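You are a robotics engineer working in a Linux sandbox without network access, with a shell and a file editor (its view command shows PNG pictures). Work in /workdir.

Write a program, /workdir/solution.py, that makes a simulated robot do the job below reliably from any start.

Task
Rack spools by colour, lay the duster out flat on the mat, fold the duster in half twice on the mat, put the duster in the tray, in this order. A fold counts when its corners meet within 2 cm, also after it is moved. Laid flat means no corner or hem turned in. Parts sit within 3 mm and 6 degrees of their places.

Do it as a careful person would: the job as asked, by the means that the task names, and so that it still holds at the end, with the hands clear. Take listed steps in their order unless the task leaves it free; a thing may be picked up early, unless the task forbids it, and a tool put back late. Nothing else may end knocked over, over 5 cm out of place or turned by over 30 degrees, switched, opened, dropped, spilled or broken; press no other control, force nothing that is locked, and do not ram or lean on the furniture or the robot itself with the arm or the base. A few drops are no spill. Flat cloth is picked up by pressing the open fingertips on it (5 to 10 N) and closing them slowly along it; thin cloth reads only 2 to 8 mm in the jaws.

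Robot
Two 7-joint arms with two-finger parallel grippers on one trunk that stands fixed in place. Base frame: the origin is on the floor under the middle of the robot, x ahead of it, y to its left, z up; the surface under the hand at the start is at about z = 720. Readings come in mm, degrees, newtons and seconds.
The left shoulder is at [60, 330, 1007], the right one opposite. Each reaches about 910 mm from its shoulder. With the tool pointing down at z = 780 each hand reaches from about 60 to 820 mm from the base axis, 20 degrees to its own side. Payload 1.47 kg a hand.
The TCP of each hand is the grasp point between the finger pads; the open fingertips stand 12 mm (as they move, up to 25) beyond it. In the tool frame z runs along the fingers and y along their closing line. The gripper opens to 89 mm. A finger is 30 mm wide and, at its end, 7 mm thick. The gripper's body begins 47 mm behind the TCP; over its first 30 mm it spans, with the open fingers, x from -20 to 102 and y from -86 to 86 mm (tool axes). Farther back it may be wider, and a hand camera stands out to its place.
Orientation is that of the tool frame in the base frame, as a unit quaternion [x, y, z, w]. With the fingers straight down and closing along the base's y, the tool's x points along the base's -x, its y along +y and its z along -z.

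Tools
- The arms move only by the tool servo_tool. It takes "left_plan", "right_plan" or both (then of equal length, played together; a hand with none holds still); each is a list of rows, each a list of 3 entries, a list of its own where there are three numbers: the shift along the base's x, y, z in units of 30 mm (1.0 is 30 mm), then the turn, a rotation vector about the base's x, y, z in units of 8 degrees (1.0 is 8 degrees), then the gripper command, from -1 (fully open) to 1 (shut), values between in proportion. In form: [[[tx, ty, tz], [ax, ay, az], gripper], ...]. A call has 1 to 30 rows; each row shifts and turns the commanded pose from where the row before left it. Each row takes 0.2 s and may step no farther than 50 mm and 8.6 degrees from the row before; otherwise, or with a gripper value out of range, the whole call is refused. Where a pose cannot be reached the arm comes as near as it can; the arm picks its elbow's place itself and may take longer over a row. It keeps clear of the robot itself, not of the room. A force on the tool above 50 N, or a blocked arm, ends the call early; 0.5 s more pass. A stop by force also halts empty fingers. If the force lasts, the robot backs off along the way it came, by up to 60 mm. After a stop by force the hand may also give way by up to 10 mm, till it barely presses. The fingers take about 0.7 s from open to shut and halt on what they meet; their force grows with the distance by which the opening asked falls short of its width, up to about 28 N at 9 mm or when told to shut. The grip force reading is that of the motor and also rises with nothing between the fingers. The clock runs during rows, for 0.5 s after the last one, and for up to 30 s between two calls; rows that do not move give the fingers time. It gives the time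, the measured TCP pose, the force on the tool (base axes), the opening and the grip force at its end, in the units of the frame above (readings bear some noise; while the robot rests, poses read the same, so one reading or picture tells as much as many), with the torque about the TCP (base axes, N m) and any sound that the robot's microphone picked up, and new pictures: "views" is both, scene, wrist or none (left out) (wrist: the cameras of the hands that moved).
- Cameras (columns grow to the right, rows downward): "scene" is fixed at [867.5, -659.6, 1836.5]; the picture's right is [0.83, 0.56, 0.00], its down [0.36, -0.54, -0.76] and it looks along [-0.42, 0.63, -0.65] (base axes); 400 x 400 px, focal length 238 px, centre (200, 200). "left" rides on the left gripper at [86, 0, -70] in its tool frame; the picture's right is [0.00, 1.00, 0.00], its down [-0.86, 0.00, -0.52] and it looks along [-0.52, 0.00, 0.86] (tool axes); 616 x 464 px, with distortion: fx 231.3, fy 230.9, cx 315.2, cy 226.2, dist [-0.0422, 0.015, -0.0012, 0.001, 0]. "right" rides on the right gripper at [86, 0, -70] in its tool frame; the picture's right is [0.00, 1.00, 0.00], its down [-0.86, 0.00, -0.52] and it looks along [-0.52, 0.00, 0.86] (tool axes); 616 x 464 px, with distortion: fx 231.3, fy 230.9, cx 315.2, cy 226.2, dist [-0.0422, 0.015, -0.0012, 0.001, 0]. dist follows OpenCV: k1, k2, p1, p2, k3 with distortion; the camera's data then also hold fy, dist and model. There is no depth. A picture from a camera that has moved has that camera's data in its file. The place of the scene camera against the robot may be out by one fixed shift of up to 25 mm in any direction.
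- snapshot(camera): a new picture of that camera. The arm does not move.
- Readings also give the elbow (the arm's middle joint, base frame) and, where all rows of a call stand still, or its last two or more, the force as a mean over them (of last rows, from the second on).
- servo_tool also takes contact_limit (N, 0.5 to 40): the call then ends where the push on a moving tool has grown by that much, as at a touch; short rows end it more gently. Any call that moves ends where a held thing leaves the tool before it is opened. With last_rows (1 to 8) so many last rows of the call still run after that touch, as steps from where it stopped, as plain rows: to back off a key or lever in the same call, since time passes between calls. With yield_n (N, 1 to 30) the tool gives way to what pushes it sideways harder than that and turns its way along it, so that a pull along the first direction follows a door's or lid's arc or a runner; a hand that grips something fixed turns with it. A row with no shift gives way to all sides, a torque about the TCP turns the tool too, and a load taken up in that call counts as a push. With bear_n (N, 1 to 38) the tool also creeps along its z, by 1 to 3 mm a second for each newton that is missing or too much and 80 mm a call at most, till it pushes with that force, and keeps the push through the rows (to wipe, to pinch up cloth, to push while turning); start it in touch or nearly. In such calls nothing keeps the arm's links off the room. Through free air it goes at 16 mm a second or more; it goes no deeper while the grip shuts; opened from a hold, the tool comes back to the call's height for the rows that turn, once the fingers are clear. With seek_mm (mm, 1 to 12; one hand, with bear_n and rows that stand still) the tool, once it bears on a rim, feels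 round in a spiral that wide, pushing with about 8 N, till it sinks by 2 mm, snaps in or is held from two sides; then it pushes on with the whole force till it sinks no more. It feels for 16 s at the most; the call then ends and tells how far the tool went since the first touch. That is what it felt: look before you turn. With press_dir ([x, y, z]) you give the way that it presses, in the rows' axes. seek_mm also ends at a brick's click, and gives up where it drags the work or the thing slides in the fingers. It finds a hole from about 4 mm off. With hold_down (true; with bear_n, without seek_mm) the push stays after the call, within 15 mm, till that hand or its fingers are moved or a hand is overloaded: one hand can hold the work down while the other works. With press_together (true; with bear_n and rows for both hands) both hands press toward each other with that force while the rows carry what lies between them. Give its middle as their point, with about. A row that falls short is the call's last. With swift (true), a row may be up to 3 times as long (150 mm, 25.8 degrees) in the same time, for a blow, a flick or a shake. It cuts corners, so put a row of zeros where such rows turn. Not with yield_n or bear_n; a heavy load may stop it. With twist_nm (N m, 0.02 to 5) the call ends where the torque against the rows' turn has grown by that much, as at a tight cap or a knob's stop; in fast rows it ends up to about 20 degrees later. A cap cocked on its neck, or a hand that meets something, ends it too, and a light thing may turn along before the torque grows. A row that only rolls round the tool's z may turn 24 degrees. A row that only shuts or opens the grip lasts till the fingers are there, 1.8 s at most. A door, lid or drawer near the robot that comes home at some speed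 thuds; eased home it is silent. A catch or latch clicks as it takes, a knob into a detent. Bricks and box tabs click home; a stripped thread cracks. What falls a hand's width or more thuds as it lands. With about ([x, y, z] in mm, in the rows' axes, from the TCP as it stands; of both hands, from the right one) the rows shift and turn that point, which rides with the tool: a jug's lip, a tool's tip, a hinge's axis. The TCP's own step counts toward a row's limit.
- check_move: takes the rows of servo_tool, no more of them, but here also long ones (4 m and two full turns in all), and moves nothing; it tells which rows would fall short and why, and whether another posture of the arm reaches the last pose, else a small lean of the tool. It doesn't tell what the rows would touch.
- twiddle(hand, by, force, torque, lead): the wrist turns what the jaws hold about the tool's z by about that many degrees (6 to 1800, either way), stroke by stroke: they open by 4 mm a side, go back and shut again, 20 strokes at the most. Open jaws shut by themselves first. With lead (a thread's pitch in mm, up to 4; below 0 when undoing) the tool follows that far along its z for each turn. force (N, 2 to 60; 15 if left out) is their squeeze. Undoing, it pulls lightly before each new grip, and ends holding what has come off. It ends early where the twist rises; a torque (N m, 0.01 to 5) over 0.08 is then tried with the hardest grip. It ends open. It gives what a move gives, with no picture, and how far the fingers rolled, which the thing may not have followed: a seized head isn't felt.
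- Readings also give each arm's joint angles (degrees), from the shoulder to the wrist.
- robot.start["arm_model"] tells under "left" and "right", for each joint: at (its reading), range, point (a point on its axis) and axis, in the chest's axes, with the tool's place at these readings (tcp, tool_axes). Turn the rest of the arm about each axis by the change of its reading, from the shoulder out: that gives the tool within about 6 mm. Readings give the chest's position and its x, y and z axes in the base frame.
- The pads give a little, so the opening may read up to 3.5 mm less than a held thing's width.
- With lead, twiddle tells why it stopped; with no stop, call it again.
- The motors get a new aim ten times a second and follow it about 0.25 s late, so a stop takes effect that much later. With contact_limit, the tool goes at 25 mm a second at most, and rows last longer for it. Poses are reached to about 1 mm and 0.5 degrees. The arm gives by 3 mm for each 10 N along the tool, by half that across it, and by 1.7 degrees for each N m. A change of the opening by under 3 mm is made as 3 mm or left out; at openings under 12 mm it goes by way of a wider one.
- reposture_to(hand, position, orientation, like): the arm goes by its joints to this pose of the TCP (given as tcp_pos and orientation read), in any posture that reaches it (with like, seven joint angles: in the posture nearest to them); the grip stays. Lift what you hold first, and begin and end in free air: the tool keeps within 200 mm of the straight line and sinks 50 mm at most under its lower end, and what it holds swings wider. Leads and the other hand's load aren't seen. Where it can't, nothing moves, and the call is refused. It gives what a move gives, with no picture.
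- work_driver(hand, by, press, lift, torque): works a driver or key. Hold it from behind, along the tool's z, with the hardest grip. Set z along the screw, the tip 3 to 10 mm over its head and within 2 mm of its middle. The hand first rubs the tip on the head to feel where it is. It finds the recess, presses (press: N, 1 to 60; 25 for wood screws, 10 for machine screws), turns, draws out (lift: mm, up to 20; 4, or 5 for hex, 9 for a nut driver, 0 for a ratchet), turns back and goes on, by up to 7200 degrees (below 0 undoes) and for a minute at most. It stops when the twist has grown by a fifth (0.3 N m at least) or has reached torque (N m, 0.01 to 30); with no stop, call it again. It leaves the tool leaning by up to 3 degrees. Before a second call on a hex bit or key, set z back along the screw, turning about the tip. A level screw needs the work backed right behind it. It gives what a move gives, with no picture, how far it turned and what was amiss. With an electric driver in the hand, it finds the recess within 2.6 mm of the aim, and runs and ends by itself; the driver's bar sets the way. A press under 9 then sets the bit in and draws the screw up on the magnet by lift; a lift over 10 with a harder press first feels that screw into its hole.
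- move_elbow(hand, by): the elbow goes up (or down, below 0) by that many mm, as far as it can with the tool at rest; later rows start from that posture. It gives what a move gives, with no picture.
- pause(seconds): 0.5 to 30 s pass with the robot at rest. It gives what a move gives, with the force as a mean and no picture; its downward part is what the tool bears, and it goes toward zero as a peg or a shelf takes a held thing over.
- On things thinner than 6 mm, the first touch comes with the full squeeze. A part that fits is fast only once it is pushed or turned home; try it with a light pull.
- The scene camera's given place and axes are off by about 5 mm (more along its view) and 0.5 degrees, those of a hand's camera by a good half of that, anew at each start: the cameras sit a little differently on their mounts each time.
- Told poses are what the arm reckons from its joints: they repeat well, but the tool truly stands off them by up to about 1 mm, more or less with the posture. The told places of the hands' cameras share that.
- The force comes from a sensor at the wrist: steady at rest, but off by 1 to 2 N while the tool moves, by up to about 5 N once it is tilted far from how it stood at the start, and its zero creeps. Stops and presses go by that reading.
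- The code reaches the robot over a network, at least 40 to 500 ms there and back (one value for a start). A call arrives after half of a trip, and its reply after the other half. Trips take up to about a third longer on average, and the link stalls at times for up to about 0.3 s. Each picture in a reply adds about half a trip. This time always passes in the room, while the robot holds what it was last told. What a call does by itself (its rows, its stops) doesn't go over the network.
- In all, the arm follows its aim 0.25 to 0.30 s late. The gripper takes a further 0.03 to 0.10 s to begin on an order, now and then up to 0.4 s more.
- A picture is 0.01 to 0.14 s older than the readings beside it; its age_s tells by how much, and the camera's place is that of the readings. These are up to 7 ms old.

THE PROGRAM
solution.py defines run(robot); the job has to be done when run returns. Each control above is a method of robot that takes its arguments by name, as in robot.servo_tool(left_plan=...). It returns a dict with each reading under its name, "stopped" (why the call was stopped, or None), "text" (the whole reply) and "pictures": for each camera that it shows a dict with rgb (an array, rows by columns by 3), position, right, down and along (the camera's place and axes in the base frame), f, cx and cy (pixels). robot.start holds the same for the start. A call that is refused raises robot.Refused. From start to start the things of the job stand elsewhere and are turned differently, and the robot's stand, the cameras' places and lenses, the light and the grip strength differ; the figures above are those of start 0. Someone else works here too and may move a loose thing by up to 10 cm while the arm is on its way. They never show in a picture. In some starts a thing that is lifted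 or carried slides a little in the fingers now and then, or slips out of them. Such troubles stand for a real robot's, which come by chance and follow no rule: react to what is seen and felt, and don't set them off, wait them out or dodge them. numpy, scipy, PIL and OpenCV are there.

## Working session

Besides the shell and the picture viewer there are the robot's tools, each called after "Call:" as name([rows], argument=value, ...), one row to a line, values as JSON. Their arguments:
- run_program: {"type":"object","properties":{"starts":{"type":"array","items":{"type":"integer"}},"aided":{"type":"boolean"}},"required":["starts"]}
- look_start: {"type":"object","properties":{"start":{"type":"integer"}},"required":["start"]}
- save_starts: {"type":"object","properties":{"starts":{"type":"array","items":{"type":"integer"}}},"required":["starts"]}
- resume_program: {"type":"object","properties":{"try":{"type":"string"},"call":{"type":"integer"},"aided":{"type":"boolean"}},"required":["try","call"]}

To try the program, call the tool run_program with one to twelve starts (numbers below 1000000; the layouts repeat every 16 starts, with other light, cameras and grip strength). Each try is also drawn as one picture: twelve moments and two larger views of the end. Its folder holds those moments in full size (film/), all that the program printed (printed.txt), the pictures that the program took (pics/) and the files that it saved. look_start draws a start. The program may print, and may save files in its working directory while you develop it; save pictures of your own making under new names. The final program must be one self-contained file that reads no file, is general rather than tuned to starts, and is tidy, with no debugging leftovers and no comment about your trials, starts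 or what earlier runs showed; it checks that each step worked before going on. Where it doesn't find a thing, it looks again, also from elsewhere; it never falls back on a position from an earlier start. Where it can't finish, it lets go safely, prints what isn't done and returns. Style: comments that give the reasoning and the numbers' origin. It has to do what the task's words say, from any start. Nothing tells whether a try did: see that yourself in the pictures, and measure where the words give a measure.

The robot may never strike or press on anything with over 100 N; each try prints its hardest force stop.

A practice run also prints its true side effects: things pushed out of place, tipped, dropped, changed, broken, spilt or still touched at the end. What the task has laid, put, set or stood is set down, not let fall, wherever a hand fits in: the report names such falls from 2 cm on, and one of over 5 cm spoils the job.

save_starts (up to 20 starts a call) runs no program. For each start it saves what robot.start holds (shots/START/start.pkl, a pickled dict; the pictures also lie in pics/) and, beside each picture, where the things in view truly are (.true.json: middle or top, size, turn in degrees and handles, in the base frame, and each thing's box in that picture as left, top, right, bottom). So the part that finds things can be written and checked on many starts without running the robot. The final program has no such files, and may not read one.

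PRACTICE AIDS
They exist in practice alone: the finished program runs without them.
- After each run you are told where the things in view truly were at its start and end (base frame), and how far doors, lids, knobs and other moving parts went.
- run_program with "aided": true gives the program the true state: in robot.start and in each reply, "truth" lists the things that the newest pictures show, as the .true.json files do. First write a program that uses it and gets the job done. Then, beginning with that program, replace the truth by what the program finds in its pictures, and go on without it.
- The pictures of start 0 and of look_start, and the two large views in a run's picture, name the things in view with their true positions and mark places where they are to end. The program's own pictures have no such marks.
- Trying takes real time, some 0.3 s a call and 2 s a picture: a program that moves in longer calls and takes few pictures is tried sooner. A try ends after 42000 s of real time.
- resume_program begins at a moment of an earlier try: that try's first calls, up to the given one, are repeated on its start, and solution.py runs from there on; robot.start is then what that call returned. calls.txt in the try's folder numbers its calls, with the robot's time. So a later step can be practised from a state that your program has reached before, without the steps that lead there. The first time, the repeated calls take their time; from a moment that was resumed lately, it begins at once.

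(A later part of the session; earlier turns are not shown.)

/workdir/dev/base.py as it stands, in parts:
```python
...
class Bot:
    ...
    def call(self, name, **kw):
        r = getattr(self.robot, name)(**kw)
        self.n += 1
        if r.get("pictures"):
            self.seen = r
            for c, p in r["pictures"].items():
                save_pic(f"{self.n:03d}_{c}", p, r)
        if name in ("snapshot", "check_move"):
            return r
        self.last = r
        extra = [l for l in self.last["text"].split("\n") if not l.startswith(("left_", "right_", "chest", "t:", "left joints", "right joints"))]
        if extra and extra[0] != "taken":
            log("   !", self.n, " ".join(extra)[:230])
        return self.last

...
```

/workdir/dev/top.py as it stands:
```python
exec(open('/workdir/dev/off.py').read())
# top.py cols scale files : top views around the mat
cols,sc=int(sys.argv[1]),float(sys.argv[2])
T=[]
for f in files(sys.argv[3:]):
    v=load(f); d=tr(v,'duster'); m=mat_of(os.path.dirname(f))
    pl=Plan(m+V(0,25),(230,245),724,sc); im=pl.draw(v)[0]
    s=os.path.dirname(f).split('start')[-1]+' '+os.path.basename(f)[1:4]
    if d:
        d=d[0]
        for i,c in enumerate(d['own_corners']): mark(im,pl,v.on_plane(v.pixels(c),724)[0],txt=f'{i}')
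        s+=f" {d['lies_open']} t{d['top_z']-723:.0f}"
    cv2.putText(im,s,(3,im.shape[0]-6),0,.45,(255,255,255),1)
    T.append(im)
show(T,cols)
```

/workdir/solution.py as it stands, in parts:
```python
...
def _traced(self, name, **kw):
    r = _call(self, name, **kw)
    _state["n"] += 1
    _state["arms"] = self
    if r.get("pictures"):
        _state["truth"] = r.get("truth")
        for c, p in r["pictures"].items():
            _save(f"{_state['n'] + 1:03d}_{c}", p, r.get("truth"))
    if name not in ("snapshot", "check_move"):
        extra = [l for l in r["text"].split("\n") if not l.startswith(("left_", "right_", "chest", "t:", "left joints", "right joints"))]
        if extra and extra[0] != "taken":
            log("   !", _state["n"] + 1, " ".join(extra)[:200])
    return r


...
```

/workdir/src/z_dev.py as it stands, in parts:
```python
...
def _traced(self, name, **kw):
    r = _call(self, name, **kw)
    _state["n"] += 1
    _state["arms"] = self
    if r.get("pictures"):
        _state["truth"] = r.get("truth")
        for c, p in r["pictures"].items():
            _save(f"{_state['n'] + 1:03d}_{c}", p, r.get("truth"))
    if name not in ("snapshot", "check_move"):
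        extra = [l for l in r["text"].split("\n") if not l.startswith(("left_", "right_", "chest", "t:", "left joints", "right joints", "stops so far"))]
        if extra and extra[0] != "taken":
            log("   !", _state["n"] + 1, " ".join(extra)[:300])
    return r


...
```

Call:
run_program(starts=[0,2,5,6,7,8,10,12,13,15], aided=true)

```text
start 0: the program ran to its end; ended at 279 s after 113 calls; force stops 0; side effects: none; picture: runs/071_start0/film.png
truly, at the start (base frame, mm): spool middle [555.0, -374.0, 746.0], turned -101.0 degrees; spool middle [434.0, -334.0, 746.0], turned -98.0 degrees; spool middle [573.0, -455.0, 746.0], turned 7.0 degrees; spool middle [548.0, -297.0, 746.0], turned 128.0 degrees; spool middle [487.0, -427.0, 746.0], turned 179.0 degrees; spool middle [679.0, -333.0, 746.0], turned 95.0 degrees; duster middle [516.0, 349.0, 737.0], its own corners [[547.0, 467.0, 721.0], [516.0, 372.0, 720.0], [438.0, 277.0, 721.0], [550.0, 338.0, 721.0]], 26% lying open; mat top [600.0, 25.0, 723.0], turned -90.0 degrees; duster tray top [730.0, 350.0, 724.0], turned -90.0 degrees; spool rack middle [605.0, -205.0, 749.0], turned -90.0 degrees
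truly, at the end (base frame, mm): spool middle [555.0, -374.0, 746.0], turned -101.0 degrees; spool middle [434.0, -334.0, 746.0], turned -98.0 degrees; spool middle [573.0, -455.0, 746.0], turned 7.0 degrees; spool middle [548.0, -297.0, 746.0], turned 128.0 degrees; spool middle [487.0, -427.0, 746.0], turned 179.0 degrees; spool middle [679.0, -333.0, 746.0], turned 95.0 degrees; duster middle [606.0, 56.0, 725.0], its own corners [[750.0, 192.0, 724.0], [457.0, 193.0, 724.0], [470.0, -26.0, 724.0], [752.0, -82.0, 724.0]], 90% lying open; mat top [600.0, 25.0, 723.0], turned -90.0 degrees; duster tray top [730.0, 350.0, 724.0], turned -90.0 degrees; spool rack middle [605.0, -205.0, 749.0], turned -90.0 degrees; tray middle [730.0, 350.0, 731.0], turned -90.0 degrees

start 2: the program ran to its end; ended at 266 s after 92 calls; force stops 0; side effects: none; picture: runs/071_start2/film.png
truly, at the start (base frame, mm): spool middle [562.0, -565.0, 746.0], turned 124.0 degrees; spool middle [540.0, -404.0, 746.0], turned 77.0 degrees; spool middle [751.0, -514.0, 746.0], turned 25.0 degrees; spool middle [634.0, -402.0, 746.0], turned 117.0 degrees; spool middle [551.0, -484.0, 746.0], turned 31.0 degrees; spool middle [758.0, -404.0, 746.0], turned -158.0 degrees; duster middle [507.0, 302.0, 739.0], its own corners [[547.0, 394.0, 721.0], [494.0, 308.0, 721.0], [549.0, 285.0, 727.0], [549.0, 359.0, 721.0]], 28% lying open; mat top [650.0, -75.0, 723.0], turned -90.0 degrees; duster tray top [780.0, 250.0, 724.0], turned -90.0 degrees
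truly, at the end (base frame, mm): spool middle [562.0, -565.0, 746.0], turned 124.0 degrees; spool middle [540.0, -404.0, 746.0], turned 77.0 degrees; spool middle [751.0, -514.0, 746.0], turned 25.0 degrees; spool middle [634.0, -402.0, 746.0], turned 117.0 degrees; spool middle [551.0, -484.0, 746.0], turned 31.0 degrees; spool middle [758.0, -404.0, 746.0], turned -158.0 degrees; duster middle [583.0, -21.0, 731.0], its own corners [[597.0, 107.0, 739.0], [644.0, -57.0, 724.0], [580.0, -194.0, 731.0], [710.0, 40.0, 728.0]], 42% lying open; mat top [650.0, -75.0, 723.0], turned -90.0 degrees; duster tray top [780.0, 250.0, 724.0], turned -90.0 degrees; tray middle [780.0, 250.0, 731.0], turned -90.0 degrees; spool rack middle [655.0, -305.0, 749.0], turned -90.0 degrees

start 5: the program ran to its end; ended at 456 s after 193 calls; force stops 0; side effects: none; picture: runs/071_start5/film.png
truly, at the start (base frame, mm): spool middle [522.0, -315.0, 746.0], turned -111.0 degrees; spool middle [424.0, -279.0, 746.0], turned -122.0 degrees; spool middle [685.0, -358.0, 746.0], turned -49.0 degrees; spool middle [543.0, -240.0, 746.0], turned 153.0 degrees; spool middle [435.0, -370.0, 746.0], turned -135.0 degrees; spool middle [701.0, -268.0, 746.0], turned 61.0 degrees; duster middle [481.0, 428.0, 734.0], its own corners [[506.0, 545.0, 721.0], [475.0, 458.0, 720.0], [448.0, 404.0, 741.0], [557.0, 490.0, 721.0]], 31% lying open; mat top [600.0, 75.0, 723.0], turned -90.0 degrees; duster tray top [730.0, 400.0, 724.0], turned -90.0 degrees; spool rack middle [605.0, -155.0, 749.0], turned -90.0 degrees
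truly, at the end (base frame, mm): spool middle [522.0, -315.0, 746.0], turned -111.0 degrees; spool middle [424.0, -279.0, 746.0], turned -122.0 degrees; spool middle [685.0, -358.0, 746.0], turned -49.0 degrees; spool middle [543.0, -240.0, 746.0], turned 153.0 degrees; spool middle [435.0, -370.0, 746.0], turned -135.0 degrees; spool middle [701.0, -268.0, 746.0], turned 61.0 degrees; duster middle [600.0, 113.0, 725.0], its own corners [[475.0, 197.0, 724.0], [467.0, -30.0, 724.0], [737.0, -28.0, 727.0], [716.0, 240.0, 724.0]], 86% lying open; mat top [600.0, 75.0, 723.0], turned -90.0 degrees; duster tray top [730.0, 400.0, 724.0], turned -90.0 degrees; spool rack middle [605.0, -155.0, 749.0], turned -90.0 degrees; tray middle [730.0, 400.0, 731.0], turned -90.0 degrees

start 6: the program ran to its end; ended at 259 s after 110 calls; force stops 0; side effects: none; picture: runs/071_start6/film.png
truly, at the start (base frame, mm): spool middle [538.0, -297.0, 746.0], turned 76.0 degrees; spool middle [386.0, -131.0, 746.0], turned 117.0 degrees; spool middle [701.0, -138.0, 746.0], turned -4.0 degrees; spool middle [538.0, -93.0, 746.0], turned -4.0 degrees; spool middle [434.0, -238.0, 746.0], turned 172.0 degrees; spool middle [615.0, -104.0, 746.0], turned -5.0 degrees; duster middle [411.0, 517.0, 736.0], its own corners [[448.0, 635.0, 721.0], [405.0, 545.0, 721.0], [372.0, 500.0, 722.0], [468.0, 520.0, 721.0]], 27% lying open; mat top [550.0, 225.0, 723.0], turned -90.0 degrees; duster tray top [680.0, 550.0, 724.0], turned -90.0 degrees; spool rack middle [555.0, -5.0, 749.0], turned -90.0 degrees; tray middle [680.0, 550.0, 731.0], turned -90.0 degrees
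truly, at the end (base frame, mm): spool middle [538.0, -297.0, 746.0], turned 76.0 degrees; spool middle [386.0, -131.0, 746.0], turned 117.0 degrees; spool middle [701.0, -138.0, 746.0], turned -4.0 degrees; spool middle [538.0, -93.0, 746.0], turned -4.0 degrees; spool middle [434.0, -238.0, 746.0], turned 172.0 degrees; spool middle [615.0, -104.0, 746.0], turned -5.0 degrees; duster middle [553.0, 244.0, 724.0], its own corners [[700.0, 382.0, 734.0], [405.0, 383.0, 724.0], [405.0, 107.0, 726.0], [695.0, 114.0, 735.0]], 100% lying open; mat top [550.0, 225.0, 723.0], turned -90.0 degrees; duster tray top [680.0, 550.0, 724.0], turned -90.0 degrees; spool rack middle [555.0, -5.0, 749.0], turned -90.0 degrees; tray middle [680.0, 550.0, 731.0], turned -90.0 degrees

start 7: the program ran to its end; ended at 205 s after 84 calls; force stops 0; side effects: none; picture: runs/071_start7/film.png
truly, at the start (base frame, mm): spool middle [483.0, -452.0, 746.0], turned 108.0 degrees; spool middle [353.0, -293.0, 746.0], turned 57.0 degrees; spool middle [713.0, -294.0, 746.0], turned 6.0 degrees; spool middle [509.0, -341.0, 746.0], turned 80.0 degrees; spool middle [339.0, -384.0, 746.0], turned -34.0 degrees; spool middle [633.0, -335.0, 746.0], turned -97.0 degrees; duster middle [392.0, 336.0, 736.0], its own corners [[381.0, 451.0, 721.0], [368.0, 342.0, 721.0], [392.0, 291.0, 771.0], [406.0, 389.0, 721.0]], 31% lying open; mat top [500.0, 25.0, 723.0], turned -90.0 degrees; duster tray top [630.0, 350.0, 724.0], turned -90.0 degrees; spool rack middle [505.0, -205.0, 749.0], turned -90.0 degrees; tray middle [630.0, 350.0, 731.0], turned -90.0 degrees
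truly, at the end (base frame, mm): spool middle [483.0, -452.0, 746.0], turned 108.0 degrees; spool middle [353.0, -293.0, 746.0], turned 57.0 degrees; spool middle [713.0, -294.0, 746.0], turned 6.0 degrees; spool middle [509.0, -341.0, 746.0], turned 80.0 degrees; spool middle [339.0, -384.0, 746.0], turned -34.0 degrees; spool middle [633.0, -335.0, 746.0], turned -97.0 degrees; duster middle [502.0, 49.0, 724.0], its own corners [[648.0, 189.0, 734.0], [356.0, 180.0, 724.0], [358.0, -94.0, 730.0], [649.0, -80.0, 724.0]], 98% lying open; mat top [500.0, 25.0, 723.0], turned -90.0 degrees; duster tray top [630.0, 350.0, 724.0], turned -90.0 degrees; spool rack middle [505.0, -205.0, 749.0], turned -90.0 degrees; tray middle [630.0, 350.0, 731.0], turned -90.0 degrees

start 8: the program ran to its end; ended at 239 s after 104 calls; force stops 0; side effects: none; picture: runs/071_start8/film.png
truly, at the start (base frame, mm): spool middle [644.0, -417.0, 746.0], turned -157.0 degrees; spool middle [454.0, -283.0, 746.0], turned 86.0 degrees; spool middle [756.0, -411.0, 746.0], turned -52.0 degrees; spool middle [586.0, -322.0, 746.0], turned -12.0 degrees; spool middle [454.0, -362.0, 746.0], turned -89.0 degrees; spool middle [745.0, -305.0, 746.0], turned 12.0 degrees; duster middle [458.0, 367.0, 737.0], its own corners [[512.0, 455.0, 721.0], [474.0, 385.0, 721.0], [469.0, 346.0, 742.0], [512.0, 395.0, 721.0]], 29% lying open; mat top [600.0, 25.0, 723.0], turned -90.0 degrees; duster tray top [730.0, 350.0, 724.0], turned -90.0 degrees; spool rack middle [605.0, -205.0, 749.0], turned -90.0 degrees; tray middle [730.0, 350.0, 731.0], turned -90.0 degrees
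truly, at the end (base frame, mm): spool middle [644.0, -417.0, 746.0], turned -157.0 degrees; spool middle [454.0, -283.0, 746.0], turned 86.0 degrees; spool middle [756.0, -411.0, 746.0], turned -52.0 degrees; spool middle [586.0, -322.0, 746.0], turned -12.0 degrees; spool middle [454.0, -362.0, 746.0], turned -89.0 degrees; spool middle [745.0, -305.0, 746.0], turned 12.0 degrees; duster middle [599.0, 68.0, 726.0], its own corners [[746.0, 203.0, 729.0], [450.0, 205.0, 727.0], [467.0, -4.0, 727.0], [749.0, -70.0, 724.0]], 93% lying open; mat top [600.0, 25.0, 723.0], turned -90.0 degrees; duster tray top [730.0, 350.0, 724.0], turned -90.0 degrees; spool rack middle [605.0, -205.0, 749.0], turned -90.0 degrees; tray middle [730.0, 350.0, 731.0], turned -90.0 degrees

start 10: the program ran to its end; ended at 206 s after 79 calls; force stops 1, the hardest at 50 N; side effects: none; picture: runs/071_start10/film.png
truly, at the start (base frame, mm): spool middle [609.0, -655.0, 746.0], turned 136.0 degrees; spool middle [555.0, -522.0, 746.0], turned 24.0 degrees; spool middle [749.0, -522.0, 746.0], turned -54.0 degrees; spool middle [621.0, -441.0, 746.0], turned -47.0 degrees; spool middle [431.0, -492.0, 746.0], turned 68.0 degrees; spool middle [746.0, -436.0, 746.0], turned -6.0 degrees; duster middle [477.0, 170.0, 737.0], its own corners [[490.0, 282.0, 721.0], [451.0, 180.0, 721.0], [462.0, 145.0, 766.0], [538.0, 214.0, 721.0]], 27% lying open; mat top [600.0, -125.0, 723.0], turned -90.0 degrees; duster tray top [730.0, 200.0, 724.0], turned -90.0 degrees; spool rack middle [605.0, -355.0, 749.0], turned -90.0 degrees; tray middle [730.0, 200.0, 731.0], turned -90.0 degrees
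truly, at the end (base frame, mm): spool middle [609.0, -655.0, 746.0], turned 136.0 degrees; spool middle [555.0, -522.0, 746.0], turned 24.0 degrees; spool middle [749.0, -522.0, 746.0], turned -54.0 degrees; spool middle [621.0, -441.0, 746.0], turned -47.0 degrees; spool middle [431.0, -492.0, 746.0], turned 68.0 degrees; spool middle [746.0, -436.0, 746.0], turned -6.0 degrees; duster middle [599.0, -105.0, 724.0], its own corners [[745.0, 31.0, 734.0], [455.0, 28.0, 724.0], [452.0, -245.0, 726.0], [742.0, -240.0, 724.0]], 97% lying open; mat top [600.0, -125.0, 723.0], turned -90.0 degrees; duster tray top [730.0, 200.0, 724.0], turned -90.0 degrees; spool rack middle [605.0, -355.0, 749.0], turned -90.0 degrees; tray middle [730.0, 200.0, 731.0], turned -90.0 degrees

start 12: the program ran to its end; ended at 443 s after 178 calls; force stops 0; side effects: none; picture: runs/071_start12/film.png
truly, at the start (base frame, mm): spool middle [524.0, -502.0, 746.0], turned 170.0 degrees; spool middle [422.0, -362.0, 746.0], turned 12.0 degrees; spool middle [653.0, -490.0, 746.0], turned 109.0 degrees; spool middle [504.0, -366.0, 746.0], turned -61.0 degrees; spool middle [428.0, -486.0, 746.0], turned 125.0 degrees; spool middle [584.0, -378.0, 746.0], turned 11.0 degrees; duster middle [454.0, 280.0, 735.0], its own corners [[513.0, 380.0, 721.0], [459.0, 303.0, 721.0], [409.0, 265.0, 746.0], [532.0, 311.0, 721.0]], 30% lying open; mat top [600.0, -25.0, 723.0], turned -90.0 degrees; duster tray top [730.0, 300.0, 724.0], turned -90.0 degrees; tray middle [730.0, 300.0, 731.0], turned -90.0 degrees; spool rack middle [605.0, -255.0, 749.0], turned -90.0 degrees
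truly, at the end (base frame, mm): spool middle [524.0, -502.0, 746.0], turned 170.0 degrees; spool middle [422.0, -362.0, 746.0], turned 12.0 degrees; spool middle [653.0, -490.0, 746.0], turned 109.0 degrees; spool middle [504.0, -366.0, 746.0], turned -61.0 degrees; spool middle [428.0, -486.0, 746.0], turned 125.0 degrees; spool middle [584.0, -378.0, 746.0], turned 11.0 degrees; duster middle [598.0, 2.0, 724.0], its own corners [[738.0, 149.0, 724.0], [733.0, -147.0, 729.0], [460.0, -148.0, 727.0], [462.0, 148.0, 724.0]], 100% lying open; mat top [600.0, -25.0, 723.0], turned -90.0 degrees; duster tray top [730.0, 300.0, 724.0], turned -90.0 degrees; spool rack middle [605.0, -255.0, 749.0], turned -90.0 degrees; tray middle [730.0, 300.0, 731.0], turned -90.0 degrees

start 13: the program ran to its end; ended at 304 s after 105 calls; force stops 0; side effects: none; picture: runs/071_start13/film.png
truly, at the start (base frame, mm): spool middle [540.0, -363.0, 746.0], turned 7.0 degrees; spool middle [358.0, -316.0, 746.0], turned 118.0 degrees; spool middle [572.0, -438.0, 746.0], turned -66.0 degrees; spool middle [498.0, -274.0, 746.0], turned -142.0 degrees; spool middle [447.0, -437.0, 746.0], turned -47.0 degrees; spool middle [586.0, -250.0, 746.0], turned 7.0 degrees; duster middle [414.0, 389.0, 736.0], its own corners [[478.0, 479.0, 721.0], [427.0, 399.0, 721.0], [417.0, 363.0, 734.0], [473.0, 433.0, 721.0]], 29% lying open; mat top [550.0, 75.0, 723.0], turned -90.0 degrees; duster tray top [680.0, 400.0, 724.0], turned -90.0 degrees; spool rack middle [555.0, -155.0, 749.0], turned -90.0 degrees; tray middle [680.0, 400.0, 731.0], turned -90.0 degrees
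truly, at the end (base frame, mm): spool middle [540.0, -363.0, 746.0], turned 7.0 degrees; spool middle [358.0, -316.0, 746.0], turned 118.0 degrees; spool middle [572.0, -438.0, 746.0], turned -66.0 degrees; spool middle [498.0, -274.0, 746.0], turned -142.0 degrees; spool middle [447.0, -437.0, 746.0], turned -47.0 degrees; spool middle [586.0, -250.0, 746.0], turned 7.0 degrees; duster middle [498.0, 136.0, 731.0], its own corners [[530.0, 235.0, 749.0], [612.0, 165.0, 731.0], [488.0, -16.0, 753.0], [583.0, 138.0, 724.0]], 33% lying open; mat top [550.0, 75.0, 723.0], turned -90.0 degrees; duster tray top [680.0, 400.0, 724.0], turned -90.0 degrees; tray middle [680.0, 400.0, 731.0], turned -90.0 degrees; spool rack middle [555.0, -155.0, 749.0], turned -90.0 degrees

start 15: the program ran to its end; ended at 418 s after 168 calls; force stops 0; side effects: none; picture: runs/071_start15/film.png
truly, at the start (base frame, mm): spool middle [458.0, -488.0, 746.0], turned 79.0 degrees; spool middle [419.0, -404.0, 746.0], turned 165.0 degrees; spool middle [568.0, -450.0, 746.0], turned -171.0 degrees; spool middle [492.0, -329.0, 746.0], turned 93.0 degrees; spool middle [341.0, -398.0, 746.0], turned 22.0 degrees; spool middle [645.0, -333.0, 746.0], turned 13.0 degrees; duster middle [389.0, 299.0, 732.0], its own corners [[390.0, 417.0, 721.0], [367.0, 319.0, 721.0], [354.0, 245.0, 726.0], [460.0, 329.0, 721.0]], 36% lying open; mat top [500.0, -25.0, 723.0], turned -90.0 degrees; duster tray top [630.0, 300.0, 724.0], turned -90.0 degrees; spool rack middle [505.0, -255.0, 749.0], turned -90.0 degrees
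truly, at the end (base frame, mm): spool middle [458.0, -488.0, 746.0], turned 79.0 degrees; spool middle [419.0, -404.0, 746.0], turned 165.0 degrees; spool middle [568.0, -450.0, 746.0], turned -171.0 degrees; spool middle [492.0, -329.0, 746.0], turned 93.0 degrees; spool middle [341.0, -398.0, 746.0], turned 22.0 degrees; spool middle [645.0, -333.0, 746.0], turned 13.0 degrees; duster middle [508.0, 3.0, 725.0], its own corners [[650.0, 134.0, 732.0], [354.0, 134.0, 724.0], [393.0, -89.0, 724.0], [651.0, -143.0, 724.0]], 88% lying open; mat top [500.0, -25.0, 723.0], turned -90.0 degrees; duster tray top [630.0, 300.0, 724.0], turned -90.0 degrees; spool rack middle [505.0, -255.0, 749.0], turned -90.0 degrees; tray middle [630.0, 300.0, 731.0], turned -90.0 degrees
```

```bash
cd /workdir; python3 dev/sm.py 071
```

```text
== 0:
  @10 .26 g2.1 len378 g2.4 span403 tri@38 adv39 adv69 g0.0 g2.1 @71=.8/f52 p03 @77=.81/f54 p12 @83=.87/f31 p03 @89=.87/f31 p02 @95=.85/f46 p13 @101=.88/f50 p02 @107=.84/f48 p13 @113=.9/f23 X(duster does not come flat)
== 2:
  @9 .28 g1.9 len320 g3.2 span353 X(hands do not hold two corners)
  @43 .52 g1.9 len339 g1.9 span388 tri@71 adv37 adv55 g1.6 !88 stopped in row 3 (right hand): the held thing left the t X(stopped in row 3 (right hand): h) !89 left hand out of reach, approached as far as the arm can
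== 5:
  @9 .31 g2.0 len374 g11.5 span395 tri@37 adv60 g0.0 g0.0 g2.0 @68=.79/f54 p03 @74=.83/f27 p12 @80=.84/f22 p03 @86=.81/f26 p13 @92=.82/f66 p03 X(hands have no room side by side)
  @95 .82 g1.5 g2.0 len340 g6.8 span356 tri@127 adv50 g2.0 @151=.81/f46 p03 @157=.84/f12 p12 @163=.86/f50 p03 @169=.87/f47 p12 @175=.86/f51 p03 @181=.87/f15 p12 @187=.9/f48 p03 @193=.86/f12 X(duster does not come flat)
== 6:
  @9 .27 g2.4 len378 g11.6 span398 tri@37 adv25 adv36 adv45 g0.0 g0.8 g1.6 @80=.77/f69 p03 @86=.85/f52 p12 @92=.88/f52 p03 @98=.92/f47 p13 @104=1.0/f12 p02 @110=1.0/f2 FLAT
== 7:
  @9 .31 g2.0 len379 g2.6 span395 tri@38 adv57 g0.0 g2.3 @66=.85/f58 p03 @72=.98/f6 p13 @78=.98/f6 p02 @84=.98/f5 FLAT
== 8:
  @10 .29 g2.0 len376 g2.5 span392 tri@38 adv61 g1.7 @62=.8/f48 p03 @68=.86/f23 p02 @74=.82/f67 p13 @80=.88/f50 p02 @86=.85/f41 p13 @92=.92/f21 p02 @98=.88/f28 p13 @104=.93/f20 X(duster does not come flat)
== 10:
  @9 .27 g1.6 len371 !28 stopped in row 1 (right hand): the held thing left the t !29 stops so far: 1, the hardest at 50 N stopped in row 1 (r g2.4 !30 stops so far: 1, the hardest at 50 N !32 stops so far: 1, the hardest at 50 N span399 !33 stops so far: 1, the hardest at 50 N !34 stops so far: 1, the hardest at 50 N !35 stops so far: 1, the hardest at 50 N !36 stops so far: 1, the hardest at 50 N !37 stops so far: 1, the hardest at 50 N !38 stops so far: 1, the hardest at 50 N tri@38 !39 stops so far: 1, the hardest at 50 N !40 stops so far: 1, the hardest at 50 N !41 stops so far: 1, the hardest at 50 N !43 stops so far: 1, the hardest at 50 N !44 stops so far: 1, the hardest at 50 N adv45 !45 stops so far: 1, the hardest at 50 N !46 stops so far: 1, the hardest at 50 N !47 stops so far: 1, the hardest at 50 N !48 stops so far: 1, the hardest at 50 N !49 stops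 so far: 1, the hardest at 50 N !50 stops so far: 1, the hardest at 50 N adv56 !51 stops so far: 1, the hardest at 50 N !52 stops so far: 1, the hardest at 50 N !53 stops so far: 1, the hardest at 50 N !54 stops so far: 1, the hardest at 50 N g0.0 !55 stops so far: 1, the hardest at 50 N !56 stops so far: 1, the hardest at 50 N !57 stops so far: 1, the hardest at 50 N !58 stops so far: 1, the hardest at 50 N g2.8 !59 stops so far: 1, the hardest at 50 N !61 stops so far: 1, the hardest at 50 N !62 stops so far: 1, the hardest at 50 N !63 stops so far: 1, the hardest at 50 N !65 stops so far: 1, the hardest at 50 N !66 stops so far: 1, the hardest at 50 N !67 stops so far: 1, the hardest at 50 N !68 stops so far: 1, the hardest at 50 N !69 stops so far: 1, the hardest at 50 N !70 stops so far: 1, the hardest at 50 N !71 stops so far: 1, the hardest at 50 N !72 stops so far: 1, the hardest at 50 N !73 stops so far: 1, the hardest at 50 N @73=.95/f10 p03 !74 stops so far: 1, the hardest at 50 N !75 stops so far: 1, the hardest at 50 N !76 stops so far: 1, the hardest at 50 N !77 stops so far: 1, the hardest at 50 N !78 stops so far: 1, the hardest at 50 N !79 stops so far: 1, the hardest at 50 N @79=.97/f3 FLAT
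== 12:
  @11 .3 g1.9 len377 g2.7 span394 tri@39 adv64 g0.0 g1.5 g0.0 X(fingers found no cloth)
  @66 .54 g1.9 len306 g3.4 len315 g2.7 span359 tri@102 adv14 adv36 adv60 g0.0 g2.3 @142=.72/f47 p03 @148=.95/f12 p12 @154=.99/f6 p12 @160=1.0/f4 p12 @166=1.0/f4 p12 @172=1.0/f4 p03 @178=1.0/f4 FLAT
== 13:
  @10 .29 g1.9 len326 g3.2 span331 X(hands do not hold two corners)
  @44 .46 g10.8 len289 g1.9 len338 g2.4 span387 tri@80 adv20 adv42 g1.1 g1.9 !101 stopped in row 7 (right hand): the held thing left the X(stopped in row 7 (right hand): h)
== 15:
  @10 .36 g2.0 len370 g2.0 span392 tri@38 adv18 adv34 adv49 g6.1 !61 stopped in row 4 (right hand): the held thing left the t X(stopped in row 4 (right hand): h) !62 left hand out of reach, approached as far as the arm can
  @70 .44 g2.3 len371 g2.0 span392 tri@99 adv56 g0.0 g2.9 @126=.76/f54 p03 @132=.77/f49 p12 @138=.85/f40 p03 @144=.85/f33 p12 @150=.85/f51 p03 @156=.88/f30 p12 @162=.88/f31 p03 @168=.88/f31 X(duster does not come flat)
```

```bash
cd /workdir; sed -n '/tip /,+5p' runs/071_start10/log.txt | head -7 | cut -c1-420; sed -n 25,31p runs/071_start10/calls.txt; grep "^   ! 21" runs/066_start4/log.txt | cut -c1-300
python3 - <<'E'
p='src/z_dev.py'; s=open(p).read()
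s=s.replace('"right joints"))]','"right joints", "stops so far"))]').replace('" ".join(extra)[:200]','" ".join(extra)[:300]')
open(p,'w').write(s)
E
python3 dev/top.py 6 1.7 071s0:71r 071s5:68r 071s6:80r 071s8:62r 071s7:66r 071s10:73r 071s2:21r,37r 071s13:22r,38r 071s12:78r,86r
```

```text
[24 t=69] tip [ 479. -209.] angle 59 length 371
   ! 28 stopped in row 1 (right hand): the held thing left the tool; the commanded pose is now the measured one
   ! 29 stops so far: 1, the hardest at 50 N stopped in row 1 (right hand): the force on the tool passed its limit at 50 N (the readings are from after the stop); the commanded pose is now the measured one
[29 t=77] pinch w56 | r [489, -189, 747] y-111 l-0,-0 F[-1.1, 0.2, 2.1] g2.4
   ! 30 stops so far: 1, the hardest at 50 N
   ! 31 stops so far: 1, the hardest at 50 N stopped in row 13 (left hand): the force on the tool changed by as much as was asked; the commanded pose now lies on the row's line, as far along as the tool got
25 70.9 s servo_tool
26 72.5 s servo_tool
27 74.5 s servo_tool
28 75.2 s servo_tool
29 77.0 s servo_tool
30 79.9 s servo_tool
31 83.6 s servo_tool
   ! 21 stopped in row 2 (right hand): the held thing left the tool; the commanded pose is now the measured one
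```

View /workdir/dev/v/a.png

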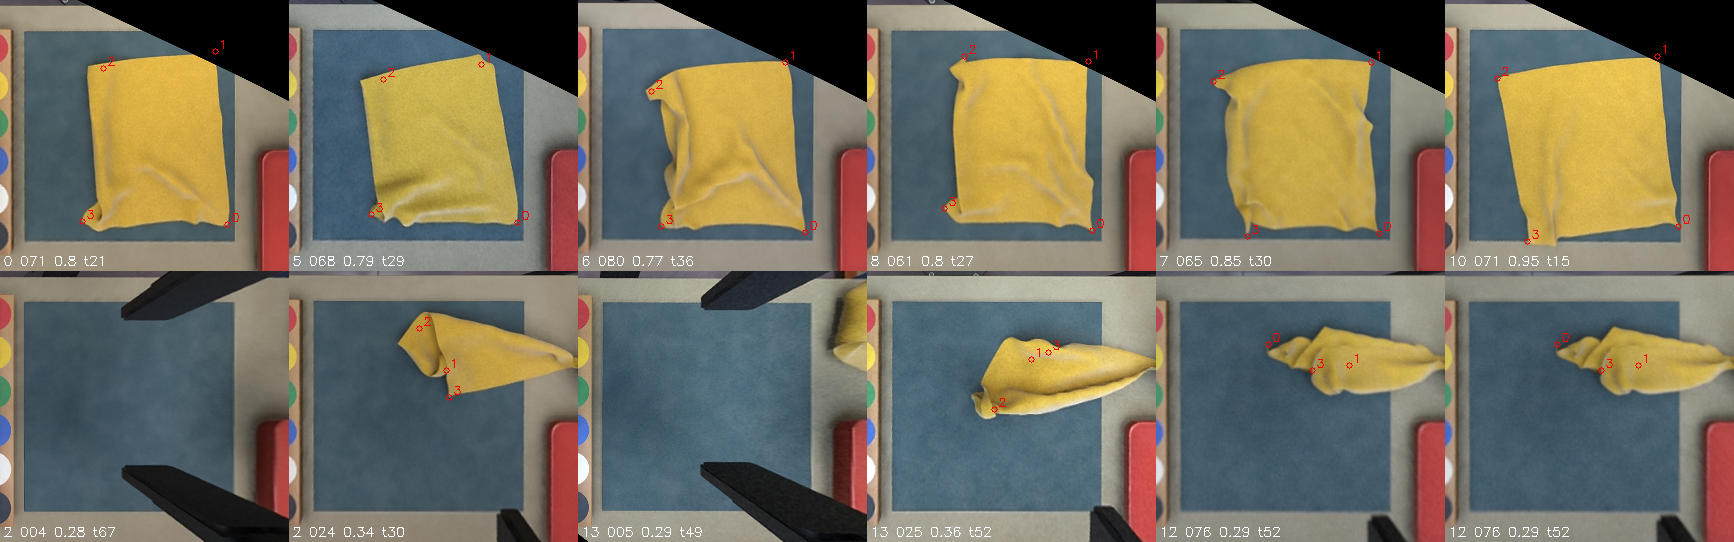

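```bash
cd /workdir && ls && wc -l src/*.py && cat src/a_core.py
```

```text
__pycache__
dev
mk.sh
pics
runs
shots
solution.py
src
start0
   34 src/_res.py
  198 src/a_core.py
  158 src/b_see.py
  127 src/c_bench.py
  430 src/c_cloth.py
  395 src/d_spool.py
   14 src/r1.py
   24 src/r2.py
   20 src/r3.py
   30 src/r4.py
   24 src/r5.py
   72 src/z_dev.py
 1526 total
from itertools import combinations, product

import numpy as np
import cv2
from scipy.optimize import least_squares, linear_sum_assignment
from scipy.spatial.transform import Rotation as Rot

L, R = HANDS = ("left", "right")
SIDE = {L: 1.0, R: -1.0}
OTHER = {L: R, R: L}
SHOULDER = {L: np.array([60.0, 330.0, 1007.0]), R: np.array([60.0, -330.0, 1007.0])}
DOWN = Rot.from_quat([0, 1, 0, 0])
OPEN = 89.0
TABLE_Z = 720.0
MAT_Z = 723.0
SQUARE = np.array([[-1.0, -1.0], [1.0, -1.0], [1.0, 1.0], [-1.0, 1.0]])


class Trouble(Exception):
    """A step did not work out; the caller lets go, looks again and decides anew."""


def V(*a):
    return np.array(a, float)


def norm(v):
    return float(np.linalg.norm(v))


def unit(v):
    return np.asarray(v, float) / (norm(v) + 1e-12)


def perp(v):
    return V(-v[1], v[0])


def heading(v):
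    return float(np.degrees(np.arctan2(v[1], v[0])))


def direction(deg):
    return V(np.cos(np.radians(deg)), np.sin(np.radians(deg)))


def wrap(deg):
    return (deg + 180) % 360 - 180


def attitude(yaw, lean=(0, 0)):
    """Tool orientation. yaw: the heading the hand camera looks to. lean: the way (xy) and degrees the fingertips swing out."""
    return Rot.from_rotvec([lean[1], -lean[0], 0], degrees=True) * Rot.from_euler("z", yaw, degrees=True) * DOWN


def azimuth(h, p):
    return heading(np.asarray(p[:2]) - SHOULDER[h][:2])


def wind(h, yaw, p):
    """The yaw's value within the one turn that the last joint allows; its stop lies where the camera faces the shoulder."""
    return azimuth(h, p) + (yaw - azimuth(h, p)) % 360 - (0 if h == L else 360)


def yaw_room(h, yaw, p):
    """Degrees left between this (wound) yaw and the last joint's nearer stop."""
    rel = (yaw - azimuth(h, p)) * SIDE[h]
    return min(rel, 360 - rel) - 5


def stretch_of(h, p, lean):
    """Shoulder to wrist, mm. The wrist lies 247 mm up the tool and 76 mm toward the shoulder; 648 is the arm's full stretch."""
    z = attitude(0, lean).apply([0, 0, 1])
    w = np.asarray(p, float) - 247 * z - SHOULDER[h]
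    return norm(w - 76 * unit(w - (w @ z) * z))


def lean_for(h, p, along=None, base=(0, 0), limit=628):
    """The least outward lean (only along the given line, if any) that brings p within reach."""
    out = unit(np.asarray(p[:2], float) - SHOULDER[h][:2])
    if along is not None:
        out = along * np.sign(along @ out)
    for a in range(0, 81, 2):
        lean = base + out * a
        if stretch_of(h, p, lean) <= limit:
            break
    return lean


def tip_length(w):
    """How far the fingertips stand beyond the TCP; the linkage swings them forward as they shut."""
    return float(np.interp(w, [0, 36, 50, 70, 84, 89], [26, 25, 23.5, 19.7, 15, 12]))


def tips_at(xy, z, yaw, lean, w):
    """The aim that puts the middle of the fingertips over xy and their lowest edge at z."""
    ax = attitude(yaw, lean).as_matrix()
    tip = ax[:, 2] * tip_length(w)
    low = abs(ax[2, 0]) * 15 + abs(ax[2, 1]) * (w / 2 + 7)
    return dict(p=V(xy[0] - tip[0], xy[1] - tip[1], z + low - tip[2]), yaw=yaw, lean=V(*lean), w=w)


class Arms:
    """Moves the hands through lists of aims, and keeps the newest readings and pictures."""

    def __init__(self, robot):
        self.robot = robot
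        self.last = robot.pause(seconds=0.5)
        self.pictures = dict(robot.start["pictures"])
        self.mount = {h: np.zeros(6) for h in HANDS}
        self.asked = {h: 0.0 if self.gap(h) < 12 else self.gap(h) for h in HANDS}

    def view(self, h):
        return View(self.pictures[h], self.mount[h])

    def pos(self, h):
        return V(*self.last[h + "_tcp_pos"])

    def rot(self, h):
        return Rot.from_quat(self.last[h + "_orientation"])

    def gap(self, h):
        return self.last[h + "_grip_width"]

    def force(self, h):
        return V(*self.last[h + "_ft_force"])

    def tips(self, h):
        return self.pos(h) + self.rot(h).apply([0, 0, tip_length(self.gap(h))])

    def yaw_lean(self, h):
        z = self.rot(h).apply([0, 0, 1])
        lean = unit(z[:2]) * np.degrees(np.arccos(np.clip(-z[2], -1, 1)))
        yaw = heading((attitude(0, lean) * DOWN.inv()).inv().apply(self.rot(h).apply([-1, 0, 0])))
        by_joint = azimuth(h, self.pos(h)) + (180 + self.last[h + "_joint angles"][6]) * SIDE[h]
        return by_joint + wrap(yaw - by_joint), lean

    def call(self, name, **kw):
        reply = getattr(self.robot, name)(**kw)
        self.pictures.update(reply.get("pictures") or {})
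        if name not in ("snapshot", "check_move"):
            self.last = reply
        return reply

    def rows(self, legs, step, turn):
        """A leg maps hands to aims: p (place), z (height), d (shift), yaw, lean, w (opening); "rows" and "step" slow it."""
        hands = [h for h in HANDS if any(h in leg for leg in legs)]
        now = {h: np.r_[self.pos(h), self.yaw_lean(h)[0], self.yaw_lean(h)[1], self.asked[h]] for h in hands}
        rows = {h: [] for h in hands}
        for leg in legs:
            goal, n = {}, leg.get("rows", 1)
            for h in hands:
                g, aim = now[h].copy(), leg.get(h, {})
                g[:3] = aim.get("p", g[:3]) + aim.get("d", 0)
                g[2], g[3], g[4:6], g[6] = aim.get("z", g[2]), aim.get("yaw", g[3]), aim.get("lean", g[4:6]), aim.get("w", g[6])
                e = g - now[h]
                n = max(n, int(np.ceil(norm(e[:3]) / leg.get("step", step))), int(np.ceil((abs(e[3]) + norm(e[4:6])) / turn)))
                goal[h] = g
            for h in hands:
                path = np.linspace(now[h], goal[h], n + 1)
                for a, b in zip(path, path[1:]):
                    spin = (attitude(b[3], b[4:6]) * attitude(a[3], a[4:6]).inv()).as_rotvec(degrees=True)
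                    rows[h].append([((b - a)[:3] / 30).tolist(), (spin / 8).tolist(), float(np.clip(1 - 2 * b[6] / OPEN, -1, 1))])
            now = goal
        return rows

    def move(self, *legs, step=40.0, turn=8.0, views="none", may_stop=False, **options):
        """Plays the legs. A stop or a pose out of reach raises Trouble, unless a stop is what the move is for."""
        rows = self.rows(legs, step, turn)
        total = len(next(iter(rows.values())))
        for i in range(0, total, 30):
            plan = {h + "_plan": rows[h][i:i + 30] for h in rows}
            reply = self.call("servo_tool", views=views if i + 30 >= total else "none", **plan, **options)
            short = "out of reach" in reply["text"]
            for h in rows:
                self.asked[h] = (1 - plan[h + "_plan"][-1][2]) * OPEN / 2
                if (short or reply["stopped"]) and abs(self.asked[h] - self.gap(h)) > 8 and self.asked[h] > 0:
                    self.asked[h] = self.gap(h) if self.gap(h) > 12 else 0.0
            if short or (reply["stopped"] and not may_stop):
                raise Trouble(reply["stopped"] or "out of reach")
            if reply["stopped"]:
                break
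        return reply

    def travel(self, *legs, **options):
        """A quick move through free air; the still row at its end stops it from cutting the corner."""
        return self.move(*legs, {h: {} for h in HANDS if any(h in leg for leg in legs)}, step=100, turn=22, swift=True, **options)

    def tidy(self, h):
        """In high, free air: brings an elbow that has drifted aside back up, as it would run the first joint into its stop at far reach."""
        joints = self.last[h + "_joint angles"]
        if abs(joints[2]) > 60:
            like = [-SIDE[h] * azimuth(h, self.pos(h)), 10, 0, 100, 0, 75, joints[6]]
            try:
                self.call("reposture_to", hand=h, position=self.pos(h).tolist(), orientation=self.rot(h).as_quat().tolist(), like=like)
            except self.robot.Refused:
                pass
            log("   tidy", h, joints, self.last[h + "_joint angles"])  # dev
```

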